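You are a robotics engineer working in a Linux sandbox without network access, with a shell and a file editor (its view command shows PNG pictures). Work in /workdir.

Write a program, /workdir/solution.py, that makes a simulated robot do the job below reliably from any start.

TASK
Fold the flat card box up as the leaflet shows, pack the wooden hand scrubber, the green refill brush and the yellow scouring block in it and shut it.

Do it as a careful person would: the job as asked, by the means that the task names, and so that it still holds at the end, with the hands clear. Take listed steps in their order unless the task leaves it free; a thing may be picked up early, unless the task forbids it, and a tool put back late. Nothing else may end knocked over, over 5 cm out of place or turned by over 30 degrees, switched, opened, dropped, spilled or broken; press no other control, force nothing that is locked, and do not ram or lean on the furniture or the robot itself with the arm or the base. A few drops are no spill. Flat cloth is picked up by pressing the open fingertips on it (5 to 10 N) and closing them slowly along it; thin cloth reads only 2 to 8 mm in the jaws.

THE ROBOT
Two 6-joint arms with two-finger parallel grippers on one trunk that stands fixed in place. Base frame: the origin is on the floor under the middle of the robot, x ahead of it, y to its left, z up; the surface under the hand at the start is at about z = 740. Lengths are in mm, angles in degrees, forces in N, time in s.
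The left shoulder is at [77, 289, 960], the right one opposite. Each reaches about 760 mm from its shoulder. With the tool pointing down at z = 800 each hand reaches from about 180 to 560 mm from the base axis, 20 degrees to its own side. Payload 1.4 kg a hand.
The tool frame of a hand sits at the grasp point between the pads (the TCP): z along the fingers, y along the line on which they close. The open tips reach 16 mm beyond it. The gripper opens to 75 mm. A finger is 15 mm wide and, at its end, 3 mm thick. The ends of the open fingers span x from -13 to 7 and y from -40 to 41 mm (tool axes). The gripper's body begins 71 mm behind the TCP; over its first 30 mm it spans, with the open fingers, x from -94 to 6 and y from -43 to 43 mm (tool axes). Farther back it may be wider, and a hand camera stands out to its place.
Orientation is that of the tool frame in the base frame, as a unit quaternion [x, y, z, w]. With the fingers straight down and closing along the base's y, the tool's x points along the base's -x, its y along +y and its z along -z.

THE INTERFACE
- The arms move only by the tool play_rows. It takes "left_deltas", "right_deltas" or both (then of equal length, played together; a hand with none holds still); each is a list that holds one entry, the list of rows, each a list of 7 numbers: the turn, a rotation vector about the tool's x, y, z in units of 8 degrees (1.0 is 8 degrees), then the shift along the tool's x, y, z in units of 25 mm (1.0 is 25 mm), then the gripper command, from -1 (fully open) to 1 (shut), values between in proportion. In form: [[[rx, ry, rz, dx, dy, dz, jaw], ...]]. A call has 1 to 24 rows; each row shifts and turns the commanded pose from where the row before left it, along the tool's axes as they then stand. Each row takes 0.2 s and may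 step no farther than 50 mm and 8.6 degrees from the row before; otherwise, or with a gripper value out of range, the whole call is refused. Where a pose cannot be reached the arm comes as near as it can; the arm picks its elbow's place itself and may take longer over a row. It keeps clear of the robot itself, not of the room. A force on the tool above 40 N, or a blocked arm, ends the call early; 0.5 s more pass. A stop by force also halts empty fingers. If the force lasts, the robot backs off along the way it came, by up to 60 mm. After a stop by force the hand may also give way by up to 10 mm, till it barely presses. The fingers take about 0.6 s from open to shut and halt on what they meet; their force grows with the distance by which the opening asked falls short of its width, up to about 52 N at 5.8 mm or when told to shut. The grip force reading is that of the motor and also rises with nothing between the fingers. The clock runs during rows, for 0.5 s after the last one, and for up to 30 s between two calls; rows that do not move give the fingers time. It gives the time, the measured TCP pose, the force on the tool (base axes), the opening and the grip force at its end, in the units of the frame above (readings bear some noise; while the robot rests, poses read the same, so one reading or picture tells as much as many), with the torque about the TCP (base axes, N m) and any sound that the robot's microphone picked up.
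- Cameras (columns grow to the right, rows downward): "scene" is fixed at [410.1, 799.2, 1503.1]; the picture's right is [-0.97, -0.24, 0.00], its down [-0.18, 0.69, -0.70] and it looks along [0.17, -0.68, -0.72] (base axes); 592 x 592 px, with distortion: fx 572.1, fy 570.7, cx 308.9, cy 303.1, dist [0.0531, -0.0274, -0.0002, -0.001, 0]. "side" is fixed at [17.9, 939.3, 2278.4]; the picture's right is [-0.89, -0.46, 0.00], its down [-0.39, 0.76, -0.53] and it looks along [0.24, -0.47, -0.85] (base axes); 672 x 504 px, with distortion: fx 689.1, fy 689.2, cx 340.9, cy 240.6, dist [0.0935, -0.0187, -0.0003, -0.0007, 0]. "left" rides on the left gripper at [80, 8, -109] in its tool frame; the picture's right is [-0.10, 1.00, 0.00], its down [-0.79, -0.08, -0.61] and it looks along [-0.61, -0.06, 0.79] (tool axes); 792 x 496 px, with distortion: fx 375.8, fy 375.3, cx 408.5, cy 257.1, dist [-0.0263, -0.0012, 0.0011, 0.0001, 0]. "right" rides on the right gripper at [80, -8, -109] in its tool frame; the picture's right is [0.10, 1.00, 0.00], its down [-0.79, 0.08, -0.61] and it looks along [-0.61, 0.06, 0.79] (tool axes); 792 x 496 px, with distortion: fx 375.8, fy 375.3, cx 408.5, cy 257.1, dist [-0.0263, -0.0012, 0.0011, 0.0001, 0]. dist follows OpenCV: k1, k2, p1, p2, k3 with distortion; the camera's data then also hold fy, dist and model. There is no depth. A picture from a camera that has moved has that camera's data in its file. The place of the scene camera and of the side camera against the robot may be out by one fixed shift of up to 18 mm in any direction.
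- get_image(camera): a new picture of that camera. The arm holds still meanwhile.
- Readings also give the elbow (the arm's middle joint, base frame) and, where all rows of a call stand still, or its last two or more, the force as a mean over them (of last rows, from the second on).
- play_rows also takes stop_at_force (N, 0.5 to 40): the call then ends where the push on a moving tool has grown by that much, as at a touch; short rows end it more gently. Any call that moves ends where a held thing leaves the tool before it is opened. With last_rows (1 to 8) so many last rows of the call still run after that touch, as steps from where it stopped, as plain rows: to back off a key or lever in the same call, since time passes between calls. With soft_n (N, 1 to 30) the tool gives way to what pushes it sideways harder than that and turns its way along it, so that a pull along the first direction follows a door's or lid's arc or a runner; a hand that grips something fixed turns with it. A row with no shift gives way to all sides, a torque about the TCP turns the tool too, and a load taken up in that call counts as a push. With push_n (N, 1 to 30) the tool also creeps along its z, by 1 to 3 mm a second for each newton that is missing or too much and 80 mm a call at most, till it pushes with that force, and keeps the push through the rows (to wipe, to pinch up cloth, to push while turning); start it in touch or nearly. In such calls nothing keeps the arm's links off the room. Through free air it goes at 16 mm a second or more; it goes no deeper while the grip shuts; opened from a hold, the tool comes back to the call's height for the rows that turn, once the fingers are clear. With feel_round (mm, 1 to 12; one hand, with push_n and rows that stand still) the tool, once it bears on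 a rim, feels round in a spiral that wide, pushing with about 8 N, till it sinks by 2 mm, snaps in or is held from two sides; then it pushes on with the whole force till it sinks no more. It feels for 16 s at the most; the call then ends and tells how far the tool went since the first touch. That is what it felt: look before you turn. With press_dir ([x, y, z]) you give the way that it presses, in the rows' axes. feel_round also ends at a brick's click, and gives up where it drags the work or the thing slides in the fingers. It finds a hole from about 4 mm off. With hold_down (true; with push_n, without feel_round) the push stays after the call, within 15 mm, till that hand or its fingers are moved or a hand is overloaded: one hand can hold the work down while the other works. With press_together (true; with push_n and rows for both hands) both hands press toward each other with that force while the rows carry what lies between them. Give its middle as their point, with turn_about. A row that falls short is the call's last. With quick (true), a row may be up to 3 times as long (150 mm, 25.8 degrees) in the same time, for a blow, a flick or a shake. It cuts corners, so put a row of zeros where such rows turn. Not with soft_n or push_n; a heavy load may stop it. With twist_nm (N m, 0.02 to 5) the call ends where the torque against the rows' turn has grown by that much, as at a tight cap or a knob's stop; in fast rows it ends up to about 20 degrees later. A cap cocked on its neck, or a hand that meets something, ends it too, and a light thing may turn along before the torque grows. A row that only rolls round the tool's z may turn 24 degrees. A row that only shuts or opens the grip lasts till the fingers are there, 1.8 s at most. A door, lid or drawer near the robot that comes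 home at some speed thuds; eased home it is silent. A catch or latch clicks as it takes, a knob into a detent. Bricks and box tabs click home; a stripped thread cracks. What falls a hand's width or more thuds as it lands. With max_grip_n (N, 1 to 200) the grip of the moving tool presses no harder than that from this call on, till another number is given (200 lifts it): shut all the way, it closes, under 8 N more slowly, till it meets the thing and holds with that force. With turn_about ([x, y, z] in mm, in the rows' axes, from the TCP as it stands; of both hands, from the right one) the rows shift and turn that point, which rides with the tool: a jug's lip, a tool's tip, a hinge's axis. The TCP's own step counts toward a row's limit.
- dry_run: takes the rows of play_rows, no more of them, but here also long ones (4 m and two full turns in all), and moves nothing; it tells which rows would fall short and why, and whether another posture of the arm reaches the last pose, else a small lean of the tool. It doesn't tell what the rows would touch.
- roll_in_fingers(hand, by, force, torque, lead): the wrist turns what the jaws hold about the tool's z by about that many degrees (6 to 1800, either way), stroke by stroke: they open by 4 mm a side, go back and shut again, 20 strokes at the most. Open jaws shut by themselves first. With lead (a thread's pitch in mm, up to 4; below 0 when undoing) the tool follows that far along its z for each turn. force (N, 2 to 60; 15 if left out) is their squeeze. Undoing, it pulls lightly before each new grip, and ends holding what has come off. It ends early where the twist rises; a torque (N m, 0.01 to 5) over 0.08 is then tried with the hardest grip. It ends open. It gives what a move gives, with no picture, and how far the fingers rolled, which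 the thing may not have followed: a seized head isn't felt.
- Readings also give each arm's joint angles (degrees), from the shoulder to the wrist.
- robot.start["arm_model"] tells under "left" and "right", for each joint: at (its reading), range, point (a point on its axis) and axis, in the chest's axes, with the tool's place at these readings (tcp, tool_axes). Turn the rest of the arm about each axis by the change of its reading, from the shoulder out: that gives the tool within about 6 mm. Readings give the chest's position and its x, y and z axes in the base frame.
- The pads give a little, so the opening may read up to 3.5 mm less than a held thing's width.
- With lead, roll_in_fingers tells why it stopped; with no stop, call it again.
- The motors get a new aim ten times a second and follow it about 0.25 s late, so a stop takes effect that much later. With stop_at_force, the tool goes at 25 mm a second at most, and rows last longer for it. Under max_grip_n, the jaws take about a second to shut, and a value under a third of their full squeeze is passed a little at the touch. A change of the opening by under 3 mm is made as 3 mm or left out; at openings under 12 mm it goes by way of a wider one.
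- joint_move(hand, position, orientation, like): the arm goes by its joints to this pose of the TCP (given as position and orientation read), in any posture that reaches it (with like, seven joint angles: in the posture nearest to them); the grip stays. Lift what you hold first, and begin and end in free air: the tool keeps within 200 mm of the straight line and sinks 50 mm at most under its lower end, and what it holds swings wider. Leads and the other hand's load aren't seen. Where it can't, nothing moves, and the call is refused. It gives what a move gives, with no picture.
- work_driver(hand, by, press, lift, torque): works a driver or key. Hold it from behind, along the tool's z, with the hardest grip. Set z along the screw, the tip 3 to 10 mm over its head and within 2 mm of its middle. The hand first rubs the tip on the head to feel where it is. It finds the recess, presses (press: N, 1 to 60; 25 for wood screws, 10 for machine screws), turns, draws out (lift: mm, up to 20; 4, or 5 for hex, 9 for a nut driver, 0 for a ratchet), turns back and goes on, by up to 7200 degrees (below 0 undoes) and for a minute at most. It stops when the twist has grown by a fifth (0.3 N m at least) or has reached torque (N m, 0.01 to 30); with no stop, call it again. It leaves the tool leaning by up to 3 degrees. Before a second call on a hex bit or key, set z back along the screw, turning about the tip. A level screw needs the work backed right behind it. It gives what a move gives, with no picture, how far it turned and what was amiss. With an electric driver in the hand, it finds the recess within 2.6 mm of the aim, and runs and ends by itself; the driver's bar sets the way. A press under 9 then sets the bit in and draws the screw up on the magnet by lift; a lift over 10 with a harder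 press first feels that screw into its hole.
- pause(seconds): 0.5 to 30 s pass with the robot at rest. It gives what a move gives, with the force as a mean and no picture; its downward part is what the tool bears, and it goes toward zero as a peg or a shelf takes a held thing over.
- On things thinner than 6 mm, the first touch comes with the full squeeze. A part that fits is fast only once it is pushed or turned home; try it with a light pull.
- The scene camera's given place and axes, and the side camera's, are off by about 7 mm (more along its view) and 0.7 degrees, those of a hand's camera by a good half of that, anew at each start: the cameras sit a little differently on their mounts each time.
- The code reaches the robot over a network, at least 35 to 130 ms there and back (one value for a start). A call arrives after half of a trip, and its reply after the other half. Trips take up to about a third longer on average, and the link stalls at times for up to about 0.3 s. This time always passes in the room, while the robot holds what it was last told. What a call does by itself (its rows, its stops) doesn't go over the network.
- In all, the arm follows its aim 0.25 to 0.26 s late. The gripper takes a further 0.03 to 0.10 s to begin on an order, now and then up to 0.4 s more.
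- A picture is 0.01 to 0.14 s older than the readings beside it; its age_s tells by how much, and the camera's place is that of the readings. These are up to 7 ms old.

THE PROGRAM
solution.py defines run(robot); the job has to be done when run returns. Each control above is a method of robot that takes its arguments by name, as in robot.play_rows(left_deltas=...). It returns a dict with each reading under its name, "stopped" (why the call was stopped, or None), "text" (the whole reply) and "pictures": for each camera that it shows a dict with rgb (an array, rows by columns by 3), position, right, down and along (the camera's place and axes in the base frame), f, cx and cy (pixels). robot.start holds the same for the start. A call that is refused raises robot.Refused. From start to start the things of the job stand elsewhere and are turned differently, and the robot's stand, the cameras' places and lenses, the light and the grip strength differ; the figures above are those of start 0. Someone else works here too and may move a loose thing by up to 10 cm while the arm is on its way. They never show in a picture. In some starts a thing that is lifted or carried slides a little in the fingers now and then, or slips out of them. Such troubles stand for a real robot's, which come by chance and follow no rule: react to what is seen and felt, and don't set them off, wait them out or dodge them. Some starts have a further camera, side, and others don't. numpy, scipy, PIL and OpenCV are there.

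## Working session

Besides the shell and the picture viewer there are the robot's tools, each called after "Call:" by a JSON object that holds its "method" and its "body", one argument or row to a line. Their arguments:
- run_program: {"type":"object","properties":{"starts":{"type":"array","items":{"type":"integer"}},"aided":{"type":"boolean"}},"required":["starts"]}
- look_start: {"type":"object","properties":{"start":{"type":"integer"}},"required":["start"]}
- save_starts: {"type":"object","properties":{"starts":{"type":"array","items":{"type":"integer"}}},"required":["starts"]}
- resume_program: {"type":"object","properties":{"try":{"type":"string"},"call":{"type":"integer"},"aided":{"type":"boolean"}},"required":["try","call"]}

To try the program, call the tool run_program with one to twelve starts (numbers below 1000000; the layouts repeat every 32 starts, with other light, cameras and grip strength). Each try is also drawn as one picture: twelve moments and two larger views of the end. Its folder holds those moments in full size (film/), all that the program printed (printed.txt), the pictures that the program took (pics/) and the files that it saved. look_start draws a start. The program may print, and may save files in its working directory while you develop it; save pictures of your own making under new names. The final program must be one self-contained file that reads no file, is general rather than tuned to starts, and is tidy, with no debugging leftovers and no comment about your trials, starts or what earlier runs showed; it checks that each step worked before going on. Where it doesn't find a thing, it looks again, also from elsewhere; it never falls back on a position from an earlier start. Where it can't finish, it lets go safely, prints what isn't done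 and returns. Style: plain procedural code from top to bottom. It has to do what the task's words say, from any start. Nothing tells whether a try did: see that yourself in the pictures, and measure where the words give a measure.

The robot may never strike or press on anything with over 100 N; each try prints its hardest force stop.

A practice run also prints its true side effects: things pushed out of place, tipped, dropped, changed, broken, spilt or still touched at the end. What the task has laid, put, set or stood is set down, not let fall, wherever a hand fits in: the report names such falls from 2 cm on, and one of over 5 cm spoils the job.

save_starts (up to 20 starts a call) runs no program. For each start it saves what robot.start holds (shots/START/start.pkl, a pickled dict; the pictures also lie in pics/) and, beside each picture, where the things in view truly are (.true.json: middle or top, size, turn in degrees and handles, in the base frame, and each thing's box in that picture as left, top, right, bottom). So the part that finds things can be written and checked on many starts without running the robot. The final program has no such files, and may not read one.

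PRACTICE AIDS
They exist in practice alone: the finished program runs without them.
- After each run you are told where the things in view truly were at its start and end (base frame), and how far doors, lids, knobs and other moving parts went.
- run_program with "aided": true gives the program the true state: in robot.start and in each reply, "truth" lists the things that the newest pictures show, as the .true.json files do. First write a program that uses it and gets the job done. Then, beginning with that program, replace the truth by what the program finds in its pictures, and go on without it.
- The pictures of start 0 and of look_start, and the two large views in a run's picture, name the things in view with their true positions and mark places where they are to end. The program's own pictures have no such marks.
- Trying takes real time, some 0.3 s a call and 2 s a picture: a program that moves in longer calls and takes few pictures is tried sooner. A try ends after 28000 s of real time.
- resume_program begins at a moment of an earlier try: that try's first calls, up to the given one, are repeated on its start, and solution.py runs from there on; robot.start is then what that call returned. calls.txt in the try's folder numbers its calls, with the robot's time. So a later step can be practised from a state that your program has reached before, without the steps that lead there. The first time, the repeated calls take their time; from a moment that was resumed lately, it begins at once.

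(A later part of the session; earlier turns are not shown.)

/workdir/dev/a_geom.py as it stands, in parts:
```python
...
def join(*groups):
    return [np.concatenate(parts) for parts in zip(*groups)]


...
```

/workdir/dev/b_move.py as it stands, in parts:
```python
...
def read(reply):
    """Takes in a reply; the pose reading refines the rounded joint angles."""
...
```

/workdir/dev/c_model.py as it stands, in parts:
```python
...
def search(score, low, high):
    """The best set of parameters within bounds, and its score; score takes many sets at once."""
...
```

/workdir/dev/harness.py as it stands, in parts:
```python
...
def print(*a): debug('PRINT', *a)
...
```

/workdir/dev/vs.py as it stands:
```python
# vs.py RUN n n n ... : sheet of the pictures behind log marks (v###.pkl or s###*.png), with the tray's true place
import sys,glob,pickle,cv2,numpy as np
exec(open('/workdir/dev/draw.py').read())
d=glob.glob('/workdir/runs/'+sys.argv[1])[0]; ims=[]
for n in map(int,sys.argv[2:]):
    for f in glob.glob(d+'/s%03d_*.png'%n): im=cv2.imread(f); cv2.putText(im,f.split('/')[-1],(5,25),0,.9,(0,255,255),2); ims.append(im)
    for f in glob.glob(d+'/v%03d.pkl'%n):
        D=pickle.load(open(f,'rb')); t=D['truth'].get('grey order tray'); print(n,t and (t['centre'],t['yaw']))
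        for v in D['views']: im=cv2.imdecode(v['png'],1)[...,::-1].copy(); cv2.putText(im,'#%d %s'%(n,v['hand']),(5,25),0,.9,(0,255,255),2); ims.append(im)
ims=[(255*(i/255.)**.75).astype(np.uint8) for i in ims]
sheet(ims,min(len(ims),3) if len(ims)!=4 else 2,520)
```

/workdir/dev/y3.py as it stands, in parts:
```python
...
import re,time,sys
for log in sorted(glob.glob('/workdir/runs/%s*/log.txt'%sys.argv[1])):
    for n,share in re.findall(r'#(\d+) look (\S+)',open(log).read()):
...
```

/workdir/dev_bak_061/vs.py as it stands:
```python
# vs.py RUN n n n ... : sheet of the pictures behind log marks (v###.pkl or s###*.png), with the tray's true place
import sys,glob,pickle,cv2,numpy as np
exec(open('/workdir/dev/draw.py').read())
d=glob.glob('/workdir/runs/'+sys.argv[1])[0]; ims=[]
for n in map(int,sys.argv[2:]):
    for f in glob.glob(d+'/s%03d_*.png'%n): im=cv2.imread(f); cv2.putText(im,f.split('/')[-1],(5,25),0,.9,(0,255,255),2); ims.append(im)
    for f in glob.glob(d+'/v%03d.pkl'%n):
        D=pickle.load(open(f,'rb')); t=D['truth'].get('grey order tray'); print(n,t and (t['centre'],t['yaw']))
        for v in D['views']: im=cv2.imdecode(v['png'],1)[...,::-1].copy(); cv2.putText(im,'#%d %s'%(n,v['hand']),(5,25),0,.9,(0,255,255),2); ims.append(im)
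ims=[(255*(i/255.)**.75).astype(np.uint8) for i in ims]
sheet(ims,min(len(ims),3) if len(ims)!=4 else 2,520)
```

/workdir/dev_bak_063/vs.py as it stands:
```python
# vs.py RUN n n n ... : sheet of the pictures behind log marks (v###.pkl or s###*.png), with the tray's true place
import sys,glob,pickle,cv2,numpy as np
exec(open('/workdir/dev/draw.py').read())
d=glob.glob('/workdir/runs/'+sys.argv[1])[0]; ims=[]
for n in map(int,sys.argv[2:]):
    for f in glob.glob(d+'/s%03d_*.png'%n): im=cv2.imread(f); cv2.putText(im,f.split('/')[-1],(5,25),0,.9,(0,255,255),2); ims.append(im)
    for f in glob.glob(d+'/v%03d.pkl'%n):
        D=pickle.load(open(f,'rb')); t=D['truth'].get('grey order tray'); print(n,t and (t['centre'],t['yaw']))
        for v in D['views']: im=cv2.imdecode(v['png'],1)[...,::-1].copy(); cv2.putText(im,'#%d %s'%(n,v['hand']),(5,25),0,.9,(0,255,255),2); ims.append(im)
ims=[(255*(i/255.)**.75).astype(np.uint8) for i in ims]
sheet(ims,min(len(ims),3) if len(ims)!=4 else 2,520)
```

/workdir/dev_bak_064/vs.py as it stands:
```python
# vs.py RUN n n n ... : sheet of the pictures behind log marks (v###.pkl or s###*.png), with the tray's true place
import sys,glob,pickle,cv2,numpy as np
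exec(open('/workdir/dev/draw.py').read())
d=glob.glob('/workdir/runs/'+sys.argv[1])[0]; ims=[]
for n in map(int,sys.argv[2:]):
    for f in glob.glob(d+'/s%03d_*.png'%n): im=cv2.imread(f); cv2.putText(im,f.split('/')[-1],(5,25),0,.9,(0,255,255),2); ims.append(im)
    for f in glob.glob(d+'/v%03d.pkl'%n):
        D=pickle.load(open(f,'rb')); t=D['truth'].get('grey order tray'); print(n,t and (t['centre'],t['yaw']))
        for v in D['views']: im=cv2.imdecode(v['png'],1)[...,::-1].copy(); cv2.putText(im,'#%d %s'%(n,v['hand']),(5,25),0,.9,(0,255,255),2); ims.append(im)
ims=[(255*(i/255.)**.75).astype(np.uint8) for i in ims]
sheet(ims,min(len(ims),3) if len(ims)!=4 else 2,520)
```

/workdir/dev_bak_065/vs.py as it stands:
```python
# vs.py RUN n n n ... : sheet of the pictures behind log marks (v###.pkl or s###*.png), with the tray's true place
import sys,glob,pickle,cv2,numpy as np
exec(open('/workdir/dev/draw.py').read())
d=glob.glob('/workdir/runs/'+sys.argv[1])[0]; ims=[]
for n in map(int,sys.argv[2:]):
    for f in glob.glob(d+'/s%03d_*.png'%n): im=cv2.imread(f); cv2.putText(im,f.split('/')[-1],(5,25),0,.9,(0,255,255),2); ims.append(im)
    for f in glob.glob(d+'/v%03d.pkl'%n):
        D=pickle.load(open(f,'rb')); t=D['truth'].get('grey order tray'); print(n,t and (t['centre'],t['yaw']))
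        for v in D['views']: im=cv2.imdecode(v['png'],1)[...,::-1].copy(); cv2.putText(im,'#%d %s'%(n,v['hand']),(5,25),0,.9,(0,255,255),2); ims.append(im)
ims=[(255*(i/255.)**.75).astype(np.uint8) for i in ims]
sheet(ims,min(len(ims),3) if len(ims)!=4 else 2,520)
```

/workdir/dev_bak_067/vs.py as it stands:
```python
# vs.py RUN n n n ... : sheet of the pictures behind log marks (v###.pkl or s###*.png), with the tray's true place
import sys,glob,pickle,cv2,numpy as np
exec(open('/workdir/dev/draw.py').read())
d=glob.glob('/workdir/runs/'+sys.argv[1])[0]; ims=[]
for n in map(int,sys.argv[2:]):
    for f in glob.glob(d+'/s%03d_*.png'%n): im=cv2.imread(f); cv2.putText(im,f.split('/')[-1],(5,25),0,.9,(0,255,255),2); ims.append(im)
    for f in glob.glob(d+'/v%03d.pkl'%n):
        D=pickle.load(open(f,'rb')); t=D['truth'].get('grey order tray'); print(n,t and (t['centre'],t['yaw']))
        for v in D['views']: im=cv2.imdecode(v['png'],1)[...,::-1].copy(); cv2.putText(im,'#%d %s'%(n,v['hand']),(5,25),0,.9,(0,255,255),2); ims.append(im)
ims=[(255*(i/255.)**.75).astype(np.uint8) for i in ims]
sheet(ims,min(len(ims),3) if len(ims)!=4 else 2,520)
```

View /tmp/a.png

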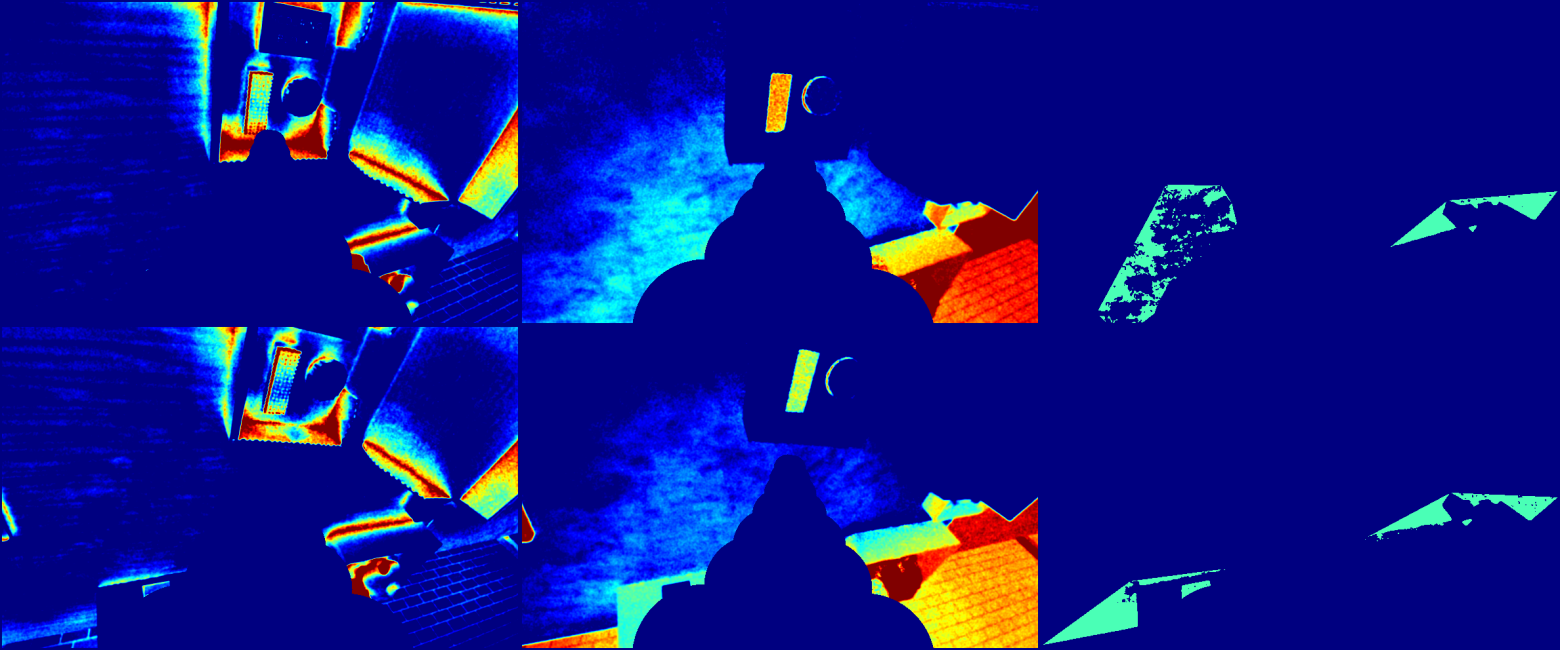

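```bash
cd /workdir; for s in 130 145 137 151; do echo "--- $s"; awk '/CHECKPOINT 3/{p=1} /CHECKPOINT 4/{p=0} p' runs/067_start$s/log.txt | grep -E "look|PRINT|==|holds|k1?[0-9] |down|glance r|squeez|click" | cut -c1-170 | sed 's/LS=.*RB=[0-9()]*//' ; done | cut -c1-120 | head -120; python3 dev/vs.py 067_start131 37 39 42 45
```

```text
--- 130
  #29 look 0.83 at 376 99 1 err [ 2.8 -0.5  0.5] 
== front wall 0 right [ 8.  -0.1 -0.2  0.2] 10 -0.23
    holds tip [ 7.2 56.7  6.6] F [-3.  4. 27.]
  #31 glance right 62/71 at 374 100 1 err [1.2 0.9 1.1]
 [0N 0.0]    k1 2N gap 0 tip [  -0.3 -168.9   32.1] F [-1. -1. -2.]
 [1N 0.0]    k2 2N gap 0 tip [  -1.1 -144.9   26.3] F [-4. -4.  4.]
 [3N 0.0]    k3 2N gap 0 tip [  -0.2 -121.    55.5] F [ 1. -4. -3.]
 [2N 35.7]    k4 2N gap 36 tip [  1.6 -74.5  68.1] F [-1. -2.  3.]
    k5 3N gap 46 tip [  2.4 -67.   59.8] F [-3. -1.  4.]
    k6 5N gap 41 tip [  0.7 -62.2  47.8] F [ 1. -0.  8.]
    k7 5N gap 30 tip [  0.5 -64.9  40.4] F [-3. -6.  7.]
    k8 5N gap 20 tip [ -0.  -68.7  38. ] F [-3. -8.  9.]
    k9 6N gap 18 tip [ -0.6 -69.9  36.7] F [-2. -6. 11.]
    k10 7N gap 27 tip [  0.3 -65.5  24.4] F [ 1. -5.  9.]
    down 27 tip [  2.  -67.9  11.5] F [3. 3. 5.]
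    squeezed gap 8.8 tip [ -0.2 -74.8  14.9] F [-3. -2. -4.]
  ODD click, click None []
  #32 look 0.89 at 380 95 1 err [ 4.9 -1.1  0.5]  FW=90 WT=84(80) IW=96(99)
--- 145
  #40 look 0.88 at 342 263 -16 err [ 6.2  0.4 -0.1] 
== front wall 0 right [13.5 -9.9  0.6 11.4] 4 -1.33
    holds tip [-19.4  32.    5.7] F [-4.  0. 25.]
  #42 glance right 6/9 at 342 263 -14 err [6.  0.4 1.4]
 [1N 0.0]    k1 2N gap 0 tip [  11.7 -168.    33.3] F [-0. -0. -3.]
 [1N 0.0]    k2 2N gap 0 tip [  11.5 -145.    24.8] F [-0. -1. -1.]
 [2N 0.0]    k3 2N gap 0 tip [  10.8 -120.6   56.6] F [ 0.  0. -3.]
 [3N 35.7]    k4 2N gap 36 tip [ 12.2 -88.1  55.8] F [ -0. -10.   4.]
  #43 look 0.69 at 340 263 -16 err [3.1 1.  0.2]  FW=15(46) WT=32(4) IW=5(1)
  #45 look 0.63 at 335 200 8 err [ 1.9 -0.6  0. ]  FW=10(45) WT=32(4) IW=5(1)
== front wall 0 right [ 8.3  8.5 -0.7 -5. ] 10 -0.32
    holds tip [-6.3 55.6  7. ] F [-1.  7. 29.]
  #47 glance right 34/100 at 333 201 8 err [-1.1  0.6 -0.5]
 [0N 0.0]    k1 2N gap 0 tip [  -6.7 -169.    31.8] F [ 4. -0. -2.]
 [0N 0.0]    k2 2N gap 0 tip [  -5.7 -144.5   25.5] F [-3. -2.  2.]
 [1N 0.0]    k3 2N gap 0 tip [  -5.2 -120.7   56.5] F [-0. -1. -3.]
 [3N 35.1]    k4 2N gap 35 tip [ -5.8 -87.2  60.1] F [-4. -9.  5.]
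    k5 1N gap 45 tip [ -5.9 -81.8  52.3] F [ -5. -12.   6.]
    k6 2N gap 42 tip [ -4.5 -68.7  47.4] F [-0. -4.  7.]
    k7 6N gap 32 tip [ -3.8 -64.3  50.3] F [-0. -4. 14.]
    k8 12N gap 23 tip [ -3.5 -66.8  50.1] F [-1. -7. 20.]
    k9 17N gap 21 tip [ -5.1 -67.6  50.6] F [ 2. -7. 27.]
    k10 9N gap 28 tip [ -4.8 -65.6  13.8] F [ 1. -3.  6.]
    squeezed gap 8.4 tip [ -3.6 -76.2  15.9] F [ 2.  1. -1.]
  ODD click, click None []
  #48 look 0.92 at 340 196 8 err [ 5.2 -0.8 -0.1]  FW=90 WT=84(79) IW=96(100)
--- 137
  #28 look 0.93 at 340 177 0 err [ 8.2 -0.3  0.3] 
== front wall 0 right [  7.    9.   -0.4 -18. ] 10 -1.13
    holds tip [-2.8 56.5  7.6] F [-1.  5. 29.]
  #30 glance right 65/66 at 338 176 0 err [6.4 0.3 0.2]
 [2N 0.0]    k1 2N gap 0 tip [ -23.6 -170.3   28.4] F [ 0. -1.  1.]
 [2N 0.0]    k2 2N gap 0 tip [ -17.6 -143.4   26.7] F [-1. -2.  2.]
 [0N 0.0]    k3 2N gap 0 tip [ -17.6 -119.8   57.7] F [ 0.  0. -3.]
 [1N 36.3]    k4 2N gap 36 tip [-18.4 -80.8  60.4] F [-1. -1. -2.]
    k5 1N gap 47 tip [-17.9 -69.9  55.7] F [ 1.  0. -3.]
    k6 1N gap 41 tip [-18.3 -63.1  44.9] F [-2. -2. -1.]
    k7 1N gap 31 tip [-17.7 -62.   38.9] F [0. 0. 1.]
    k8 3N gap 21 tip [-16.2 -54.9  40.7] F [-3. -2.  1.]
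    k9 3N gap 18 tip [-14.9 -52.7  35.9] F [ 1.  1. -1.]
    k10 2N gap 27 tip [-13.4 -42.   21.9] F [ 0. -0. -2.]
    down 27 tip [-19.3 -70.8   6. ] F [3. 6. 2.]
    squeezed gap 0.0 tip [-21.2 -74.8   5.4] F [ 0. -0. -2.]
PRINT the inner wall is not between the fingers
  #31 look 0.84 at 340 172 0 err [ 7.8 -0.3  0.4]  WT=0(6)
  #33 look 0.88 at 338 180 0 err [6.7 0.4 0.6]  WT=0(6)
== front wall 0 right [  7.9   3.7  -0.4 -12.5] 10 -0.31
    holds tip [-8.7 56.7  6. ] F [-1.  6. 26.]
  #35 glance right 57/64 at 339 184 0 err [8.  4.5 0.4]
 [1N 0.0]    k1 2N gap 0 tip [ -12.9 -167.3   32.4] F [-1. -1.  2.]
 [1N 0.0]    k2 2N gap 0 tip [ -12.8 -144.    25.7] F [ 0. -1. -2.]
 [2N 0.0]    k3 2N gap 0 tip [ -13.5 -124.6   52.5] F [ 1. -2. -4.]
 [2N 36.6]    k4 2N gap 37 tip [-11.5 -75.4  67.1] F [-3. -4.  2.]
    k5 3N gap 46 tip [ -9.9 -67.7  59.9] F [-3. -2.  3.]
    k6 5N gap 41 tip [-11.  -66.3  48.5] F [-1. -4.  8.]
    k7 5N gap 30 tip [-11.6 -69.7  41.4] F [-2. -7. 10.]
    k8 5N gap 22 tip [-12.8 -72.4  38. ] F [-4. -9.  9.]
    k9 6N gap 18 tip [-13.6 -74.1  36.2] F [ -4. -11.  10.]
    k10 6N gap 28 tip [-13.4 -69.8  23.4] F [ -5. -13.   8.]
    down 27 tip [-10.7 -71.4  12.7] F [4. 5. 5.]
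    squeezed gap 8.5 tip [-12.9 -79.5  16.7] F [ 3.  3. -3.]
  ODD click, click None []
  #36 look 0.93 at 340 175 -0 err [ 8.7 -0.1  0.3]  FW=90 WT=84(80) IW=96(99)
--- 151
  #25 glance right 87/90 at 411 94 -96 err [-7.9  0.2 -0.7]
  #26 look 0.90 at 381 94 -1 err [-9.6  0.6 -0.2] 
== front wall 0 right [ 8.   0.1 -0.2 -0.2] 10 -0.23
    holds tip [10.1 56.8  7.7] F [-4.  4. 27.]
  #28 glance right 69/70 at 378 94 -0 err [-13.    1.4   0.4]
 [1N 0.0]    k1 2N gap 0 tip [  -0.1 -168.5   33. ] F [ 4.  0. -2.]
 [1N 0.0]    k2 2N gap 0 tip [   0.5 -143.6   26.3] F [-4. -0.  2.]
 [1N 0.0]    k3 2N gap 0 tip [  -0.1 -120.1   56.7] F [-0. -0. -3.]
 [1N 36.4]    k4 2N gap 36 tip [  1.  -81.   61.6] F [2. 1. 1.]
    k5 1N gap 46 tip [  0.  -68.2  54.5] F [ 4.  2. -2.]
    k6 0N gap 40 tip [  2.8 -63.   45.4] F [-1.  0. -3.]
    k7 1N gap 31 tip [  2.4 -58.6  41.7] F [ 1.  1. -1.]
    k8 2N gap 21 tip [  2.9 -55.3  40.6] F [2. 3. 0.]
    k9 2N gap 18 tip [  2.8 -54.   33.7] F [ 3.  3. -1.]
    k10 2N gap 25 tip [  4.8 -42.9  20.3] F [ 3.  2. -1.]
    down 27 tip [ -3.3 -74.4   5.3] F [5. 5. 0.]
    squeezed gap 0.0 tip [ -2.9 -74.7   7.1] F [-3. -1. -1.]
PRINT the inner wall is not between the fingers
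  #29 look 0.86 at 383 89 -1 err [-9.8 -1.5 -0.2] 
== front wall 0 right [ 7.9 -0.  -0.6  0.2] 10 -0.24
    holds tip [-2.  57.8  7.5] F [-4.  5. 27.]
  #31 glance right 65/67 at 381 90 -1 err [-12.4   1.   -0.1]
 [2N 0.0]    k1 2N gap 0 tip [   0.1 -171.8   30.4] F [ 4. -4. -1.]
 [3N 0.0]    k2 2N gap 0 tip [   1.6 -147.1   26.8] F [-1. -7.  4.]
 [3N 0.0]    k3 2N gap 0 tip [   1.2 -120.8   53.4] F [-2. -3. -3.]
 [2N 36.4]    k4 2N gap 36 tip [  0.2 -75.6  68.6] F [-4. -2.  4.]
    k5 2N gap 45 tip [ -0.9 -69.3  58.2] F [-0. -4.  6.]
    k6 3N gap 42 tip [ -0.6 -62.8  48.3] F [ 1. -2.  5.]
    k7 7N gap 32 tip [ -0.8 -64.5  46.8] F [ 1. -5. 13.]
    k8 10N gap 20 tip [ -0.6 -69.   41.2] F [ 1. -5. 14.]
    k9 10N gap 18 tip [ -0.2 -69.4  32.7] F [ 3. -1.  8.]
    k10 5N gap 26 tip [ -0.5 -66.6  22. ] F [-3. -9.  6.]
    down 27 tip [  0.4 -68.9  13.1] F [5. 5. 5.]
    squeezed gap 8.5 tip [ -1.4 -76.   15.1] F [ 2.  1. -4.]
  ODD click, click None []
  #32 look 0.89 at 385 85 -1 err [-10.   -0.2  -0.3]  FW=90 WT=84(80) IW=96(99)
37 ([439.0, -106.0, 746.0], -106.0)
39 ([439.0, -106.0, 746.0], -106.0)
42 ([439.0, -106.0, 746.0], -106.0)
45 ([439.0, -106.0, 746.0], -106.0)
```

View /tmp/a.png

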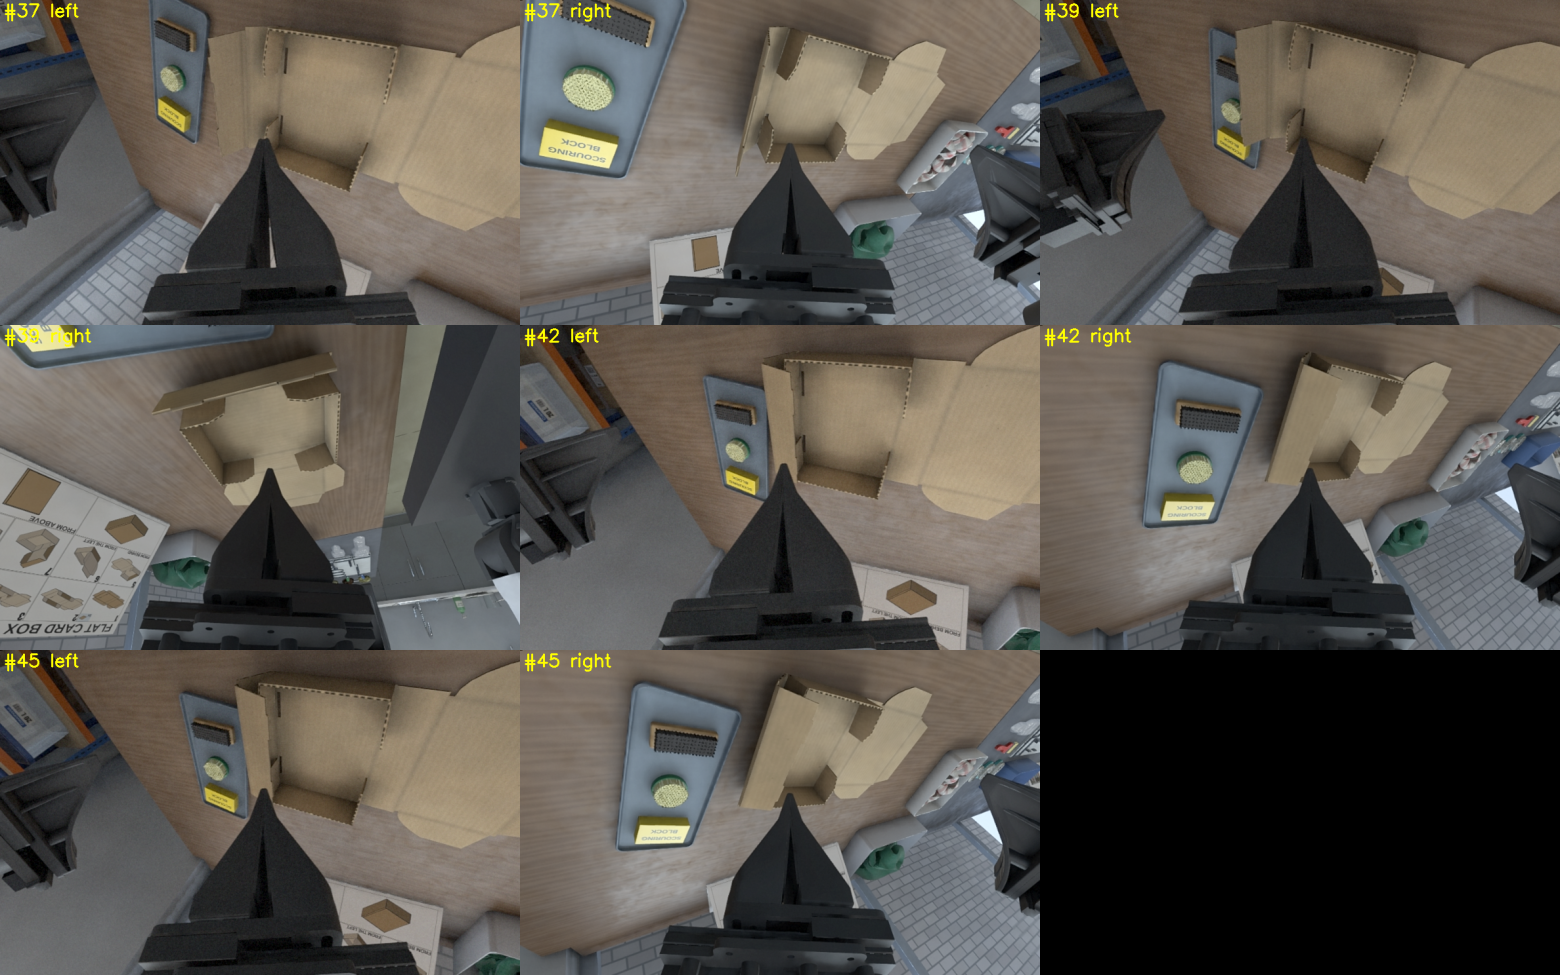

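```bash
cd /workdir; cat > dev/fr.py <<'E'
# fr.py RUN... : one line for each roll of the front wall
import sys,re,glob
for d in sorted(sum((glob.glob('/workdir/runs/%s*'%a) for a in sys.argv[1:]),[])):
    try: L=open(d+'/log.txt').read()
    except: continue
    L=L.split('CHECKPOINT 4')[0]
    for part in L.split('== front wall')[1:]:
        ks=re.findall(r'k(\d+) (\d+)N gap \d+ tip \[ *(\S+) +(\S+) +(\S+) *\]',part)
        if not ks: continue
        lk=re.search(r'look.*?(FW=.*|$)',part.split('k%s '%ks[-1][0])[-1],re.M)
        pr=re.search(r'pried tip \[ *(\S+) +(\S+) +(\S+) *\]',part); be=re.search(r'bears tip \[ *(\S+) +(\S+) +(\S+) *\]',part)
        e=re.findall(r'glance.*err \[ *(\S+) +(\S+)',part.split('k%s '%ks[0][0])[0])
        print(d[14:].replace('_start','/').ljust(8),'OK ' if 'click, click' in part or part.count('click')>1 else '-- ',' '.join('%s:%.0f,%.0f'%(k,float(y),float(z))+('/%sN'%f if int(k)>6 else '') for k,f,x,y,z in ks if k in '3 4 6 7 8 9'.split()),'ey',e and e[-1][1],lk and lk.group(1))
E
python3 dev/fr.py 064 065 067 | cut -c1-170
```

```text
064/11   OK  3:-121,56 4:-74,67 7:-68,41/6N 9:-71,36/7N ey 0.7 FW=90 WT=84(80) IW=96(99)
064/15   OK  3:-121,56 4:-75,68 7:-66,41/5N 9:-70,36/5N ey -0.5 FW=90 WT=84(81) IW=96
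064/19   OK  3:-123,54 4:-74,70 7:-64,43/6N 9:-69,34/6N ey 2.7 FW=90 WT=84(80) IW=96(99)
064/24   OK  3:-122,55 4:-71,74 7:-64,41/6N 9:-71,34/6N ey -2. FW=90 WT=84(80) IW=96(99)
064/26   OK  3:-123,53 4:-73,70 7:-65,42/6N 9:-71,37/7N ey -0.9 FW=90 WT=84(80) IW=96(99)
064/27   OK  3:-122,52 4:-77,67 7:-66,42/5N 9:-70,36/5N ey -4. FW=90 WT=84(81) IW=96
064/4    OK  3:-120,55 4:-75,71 7:-64,39/6N 9:-70,35/6N ey 1.7 FW=90 WT=84(81) IW=96
064/49   --  3:-116,61 ey -1.6 FW=41 WT=19(14) IW=-1(5)
064/49   OK  4:-83,60 7:-63,42/5N 9:-69,37/6N ey -4.2 FW=90 WT=84(80) IW=96(99)
064/63   OK  3:-120,54 4:-74,70 7:-62,44/9N 9:-67,38/12N ey 0.2 FW=90 WT=84(80) IW=96(99)
064/67   --  3:-119,52 4:-72,75 ey 5.1 FW=41(46) WT=24(13) IW=-2(2)
064/67   OK  4:-85,59 7:-63,46/7N 9:-70,36/8N ey 4.2 FW=90 WT=84(80) IW=96(99)
065/100  OK  3:-120,57 4:-73,71 6:-61,49 7:-64,43/6N 8:-68,36/6N 9:-70,33/6N ey 1.9 FW=90 WT=84(80) IW=96(99)
065/101  OK  3:-121,57 4:-75,68 6:-60,47 7:-62,44/6N 8:-65,38/6N 9:-68,37/8N ey 1.1 FW=90 WT=84(81) IW=96
065/110  OK  3:-120,55 4:-74,70 6:-61,48 7:-64,38/6N 8:-67,35/6N 9:-68,33/6N ey 0.8 FW=90 WT=84(80) IW=96(99)
065/112  OK  3:-121,55 4:-75,70 6:-61,47 7:-65,39/5N 8:-69,36/4N 9:-71,34/5N ey 3.6 FW=90 WT=84(80) IW=96(99)
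065/113  --  3:-120,54 4:-67,80 ey -0.5 FW=38(46) WT=29(12) IW=2(5)
065/113  OK  4:-82,63 6:-66,50 7:-61,46/8N 8:-63,42/10N 9:-64,34/12N ey -3.3 FW=90 WT=84(80) IW=96(99)
065/116  OK  3:-121,55 4:-74,69 6:-63,47 7:-67,41/6N 8:-70,37/5N 9:-70,35/6N ey -1.4 FW=90 WT=84(80) IW=96(99)
065/118  OK  3:-120,56 4:-73,72 6:-63,49 7:-66,42/5N 8:-69,40/6N 9:-71,38/9N ey 3.4 FW=90 WT=84(81) IW=96
065/119  OK  3:-122,55 4:-76,67 6:-63,48 7:-66,42/6N 8:-70,39/6N 9:-71,37/7N ey 1.7 FW=90 WT=84(80) IW=96(99)
065/120  OK  3:-122,54 4:-75,70 6:-62,50 7:-65,41/8N 8:-69,35/7N 9:-71,34/7N ey -1.5 FW=90 WT=84(80) IW=96(99)
065/127  OK  3:-122,56 4:-72,70 6:-60,48 7:-62,44/7N 8:-67,40/8N 9:-67,38/11N ey 0. FW=90 WT=84(80) IW=96(99)
065/128  --  3:-120,57 4:-81,62 6:-65,43 7:-59,39/1N 8:-54,38/2N 9:-52,34/2N ey -2.4 FW=89(-0) WT=84(5) IW=95(-2)
065/128  --  7:-63,36/1N 8:-55,38/2N 9:-52,35/2N ey -1.7 FW=94(-0) WT=84(5) IW=95(-2)
065/128  --  7:-64,34/1N 8:-54,40/2N 9:-53,33/2N ey -3.8 FW=90(-0) WT=83(5) IW=95(-2)
065/128  --  7:-62,36/1N 8:-53,42/2N 9:-52,34/2N ey -0.1 FW=93(0) WT=70(5) IW=108(-2)
065/128  --  7:-63,35/1N 8:-55,41/2N 9:-52,32/2N ey -0.6 FW=93(-0) WT=84(5) IW=96(-1)
065/128  --  7:-62,36/1N 8:-53,42/2N 9:-52,35/2N ey -0.1 FW=93(-0) WT=84(5) IW=96(-1)
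065/128  --  7:-61,36/1N 8:-53,40/1N 9:-51,32/1N ey -1.4 FW=89(-0) WT=83(5) IW=95(-1)
065/128  --  7:-62,36/1N 8:-54,40/2N 9:-54,34/2N ey -0. FW=89(-0) WT=84(5) IW=96(-1)
065/128  --  7:-61,37/1N 8:-54,40/2N 9:-51,36/1N ey 0.2 FW=89(-0) WT=84(5) IW=96(-1)
065/128  --  7:-62,34/1N 8:-53,41/1N 9:-51,36/2N ey 0.5 FW=89(-0) WT=83(5) IW=95(-1)
065/129  OK  3:-118,54 4:-74,68 6:-62,45 7:-65,41/8N 8:-68,36/7N 9:-70,33/7N ey 0.7 FW=90 WT=84(81) IW=96
067/130  OK  3:-121,56 4:-74,68 6:-62,48 7:-65,40/5N 8:-69,38/5N 9:-70,37/6N ey 0.9 FW=90 WT=84(80) IW=96(99)
067/131  --  3:-114,62 4:-68,78 ey 5. FW=41 WT=29(16) IW=2(14)
067/131  --  4:-81,61 6:-66,49 7:-62,48/8N 8:-66,41/10N 9:-69,26/9N ey 3.6 FW=50 WT=45(41) IW=67
067/131  --  7:-67,38/2N 8:-69,36/1N 9:-71,33/1N ey 5.4 FW=50 WT=46(41) IW=66(69)
067/131  --  7:-66,38/2N 8:-69,35/1N 9:-71,33/1N ey 4.9 FW=50 WT=47(41) IW=66(70)
067/131  --  7:-65,44/5N 8:-66,50/13N 9:-67,51/17N ey 3.4 FW=50(52) WT=50(32) IW=55(72)
067/131  --  7:-66,39/2N 8:-68,36/2N 9:-70,34/2N ey 4.5 FW=51 WT=39(32) IW=67(73)
067/131  --  7:-67,38/2N 8:-69,34/1N 9:-71,32/1N ey 3.8 FW=51 WT=39(32) IW=67(73)
067/131  --  7:-67,38/2N 8:-69,35/1N 9:-70,33/1N ey 4.3 FW=49(52) WT=41(32) IW=68(73)
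067/132  --  3:-122,54 4:-74,70 6:-57,66 7:-60,62/17N 8:-63,59/17N 9:-65,56/17N ey 1.4 FW=52 WT=41 IW=3
067/132  OK  4:-80,62 6:-61,49 7:-62,42/6N 8:-65,39/6N 9:-67,37/7N ey -1.4 FW=90 WT=84(80) IW=96(99)
067/133  OK  3:-120,57 4:-75,68 6:-60,48 7:-63,40/7N 8:-66,36/6N 9:-68,34/6N ey 0.6 FW=90 WT=84(80) IW=96(99)
067/134  OK  3:-121,55 4:-75,69 6:-63,45 7:-66,40/6N 8:-69,37/5N 9:-70,35/6N ey -3. FW=90 WT=84(80) IW=96(99)
067/135  OK  3:-118,58 4:-73,69 6:-62,49 7:-66,42/6N 8:-68,40/6N 9:-69,36/8N ey 3.1 FW=90 WT=84(81) IW=96
067/136  --  3:-118,54 4:-72,78 ey -1. FW=42(46) WT=24(13) IW=-3(2)
067/136  OK  4:-84,58 6:-71,46 7:-62,48/7N 8:-64,50/13N 9:-66,49/17N ey -2.5 FW=90 WT=84(80) IW=96(99)
067/137  --  3:-120,58 4:-81,60 6:-63,45 7:-62,39/1N 8:-55,41/3N 9:-53,36/3N ey 0.3 
067/137  OK  3:-125,52 4:-75,67 6:-66,48 7:-70,41/5N 8:-72,38/5N 9:-74,36/6N ey 4.5 FW=90 WT=84(80) IW=96(99)
067/142  OK  3:-122,55 4:-75,69 6:-62,48 7:-65,40/8N 8:-69,37/7N 9:-70,35/8N ey 2.3 FW=90 WT=84(80) IW=96(99)
067/145  --  3:-121,57 4:-88,56 ey 0.4 FW=15(46) WT=32(4) IW=5(1)
067/145  OK  3:-121,56 4:-87,60 6:-69,47 7:-64,50/6N 8:-67,50/12N 9:-68,51/17N ey 0.6 FW=90 WT=84(79) IW=96(100)
067/151  --  3:-120,57 4:-81,62 6:-63,45 7:-59,42/1N 8:-55,41/2N 9:-54,34/2N ey 1.4 
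067/151  OK  3:-121,53 4:-76,69 6:-63,48 7:-64,47/7N 8:-69,41/10N 9:-69,33/10N ey 1. FW=90 WT=84(80) IW=96(99)
067/160  OK  3:-121,55 4:-75,68 6:-62,48 7:-65,42/7N 8:-68,39/7N 9:-69,37/8N ey -1.1 FW=90 WT=84(80) IW=96(99)
```

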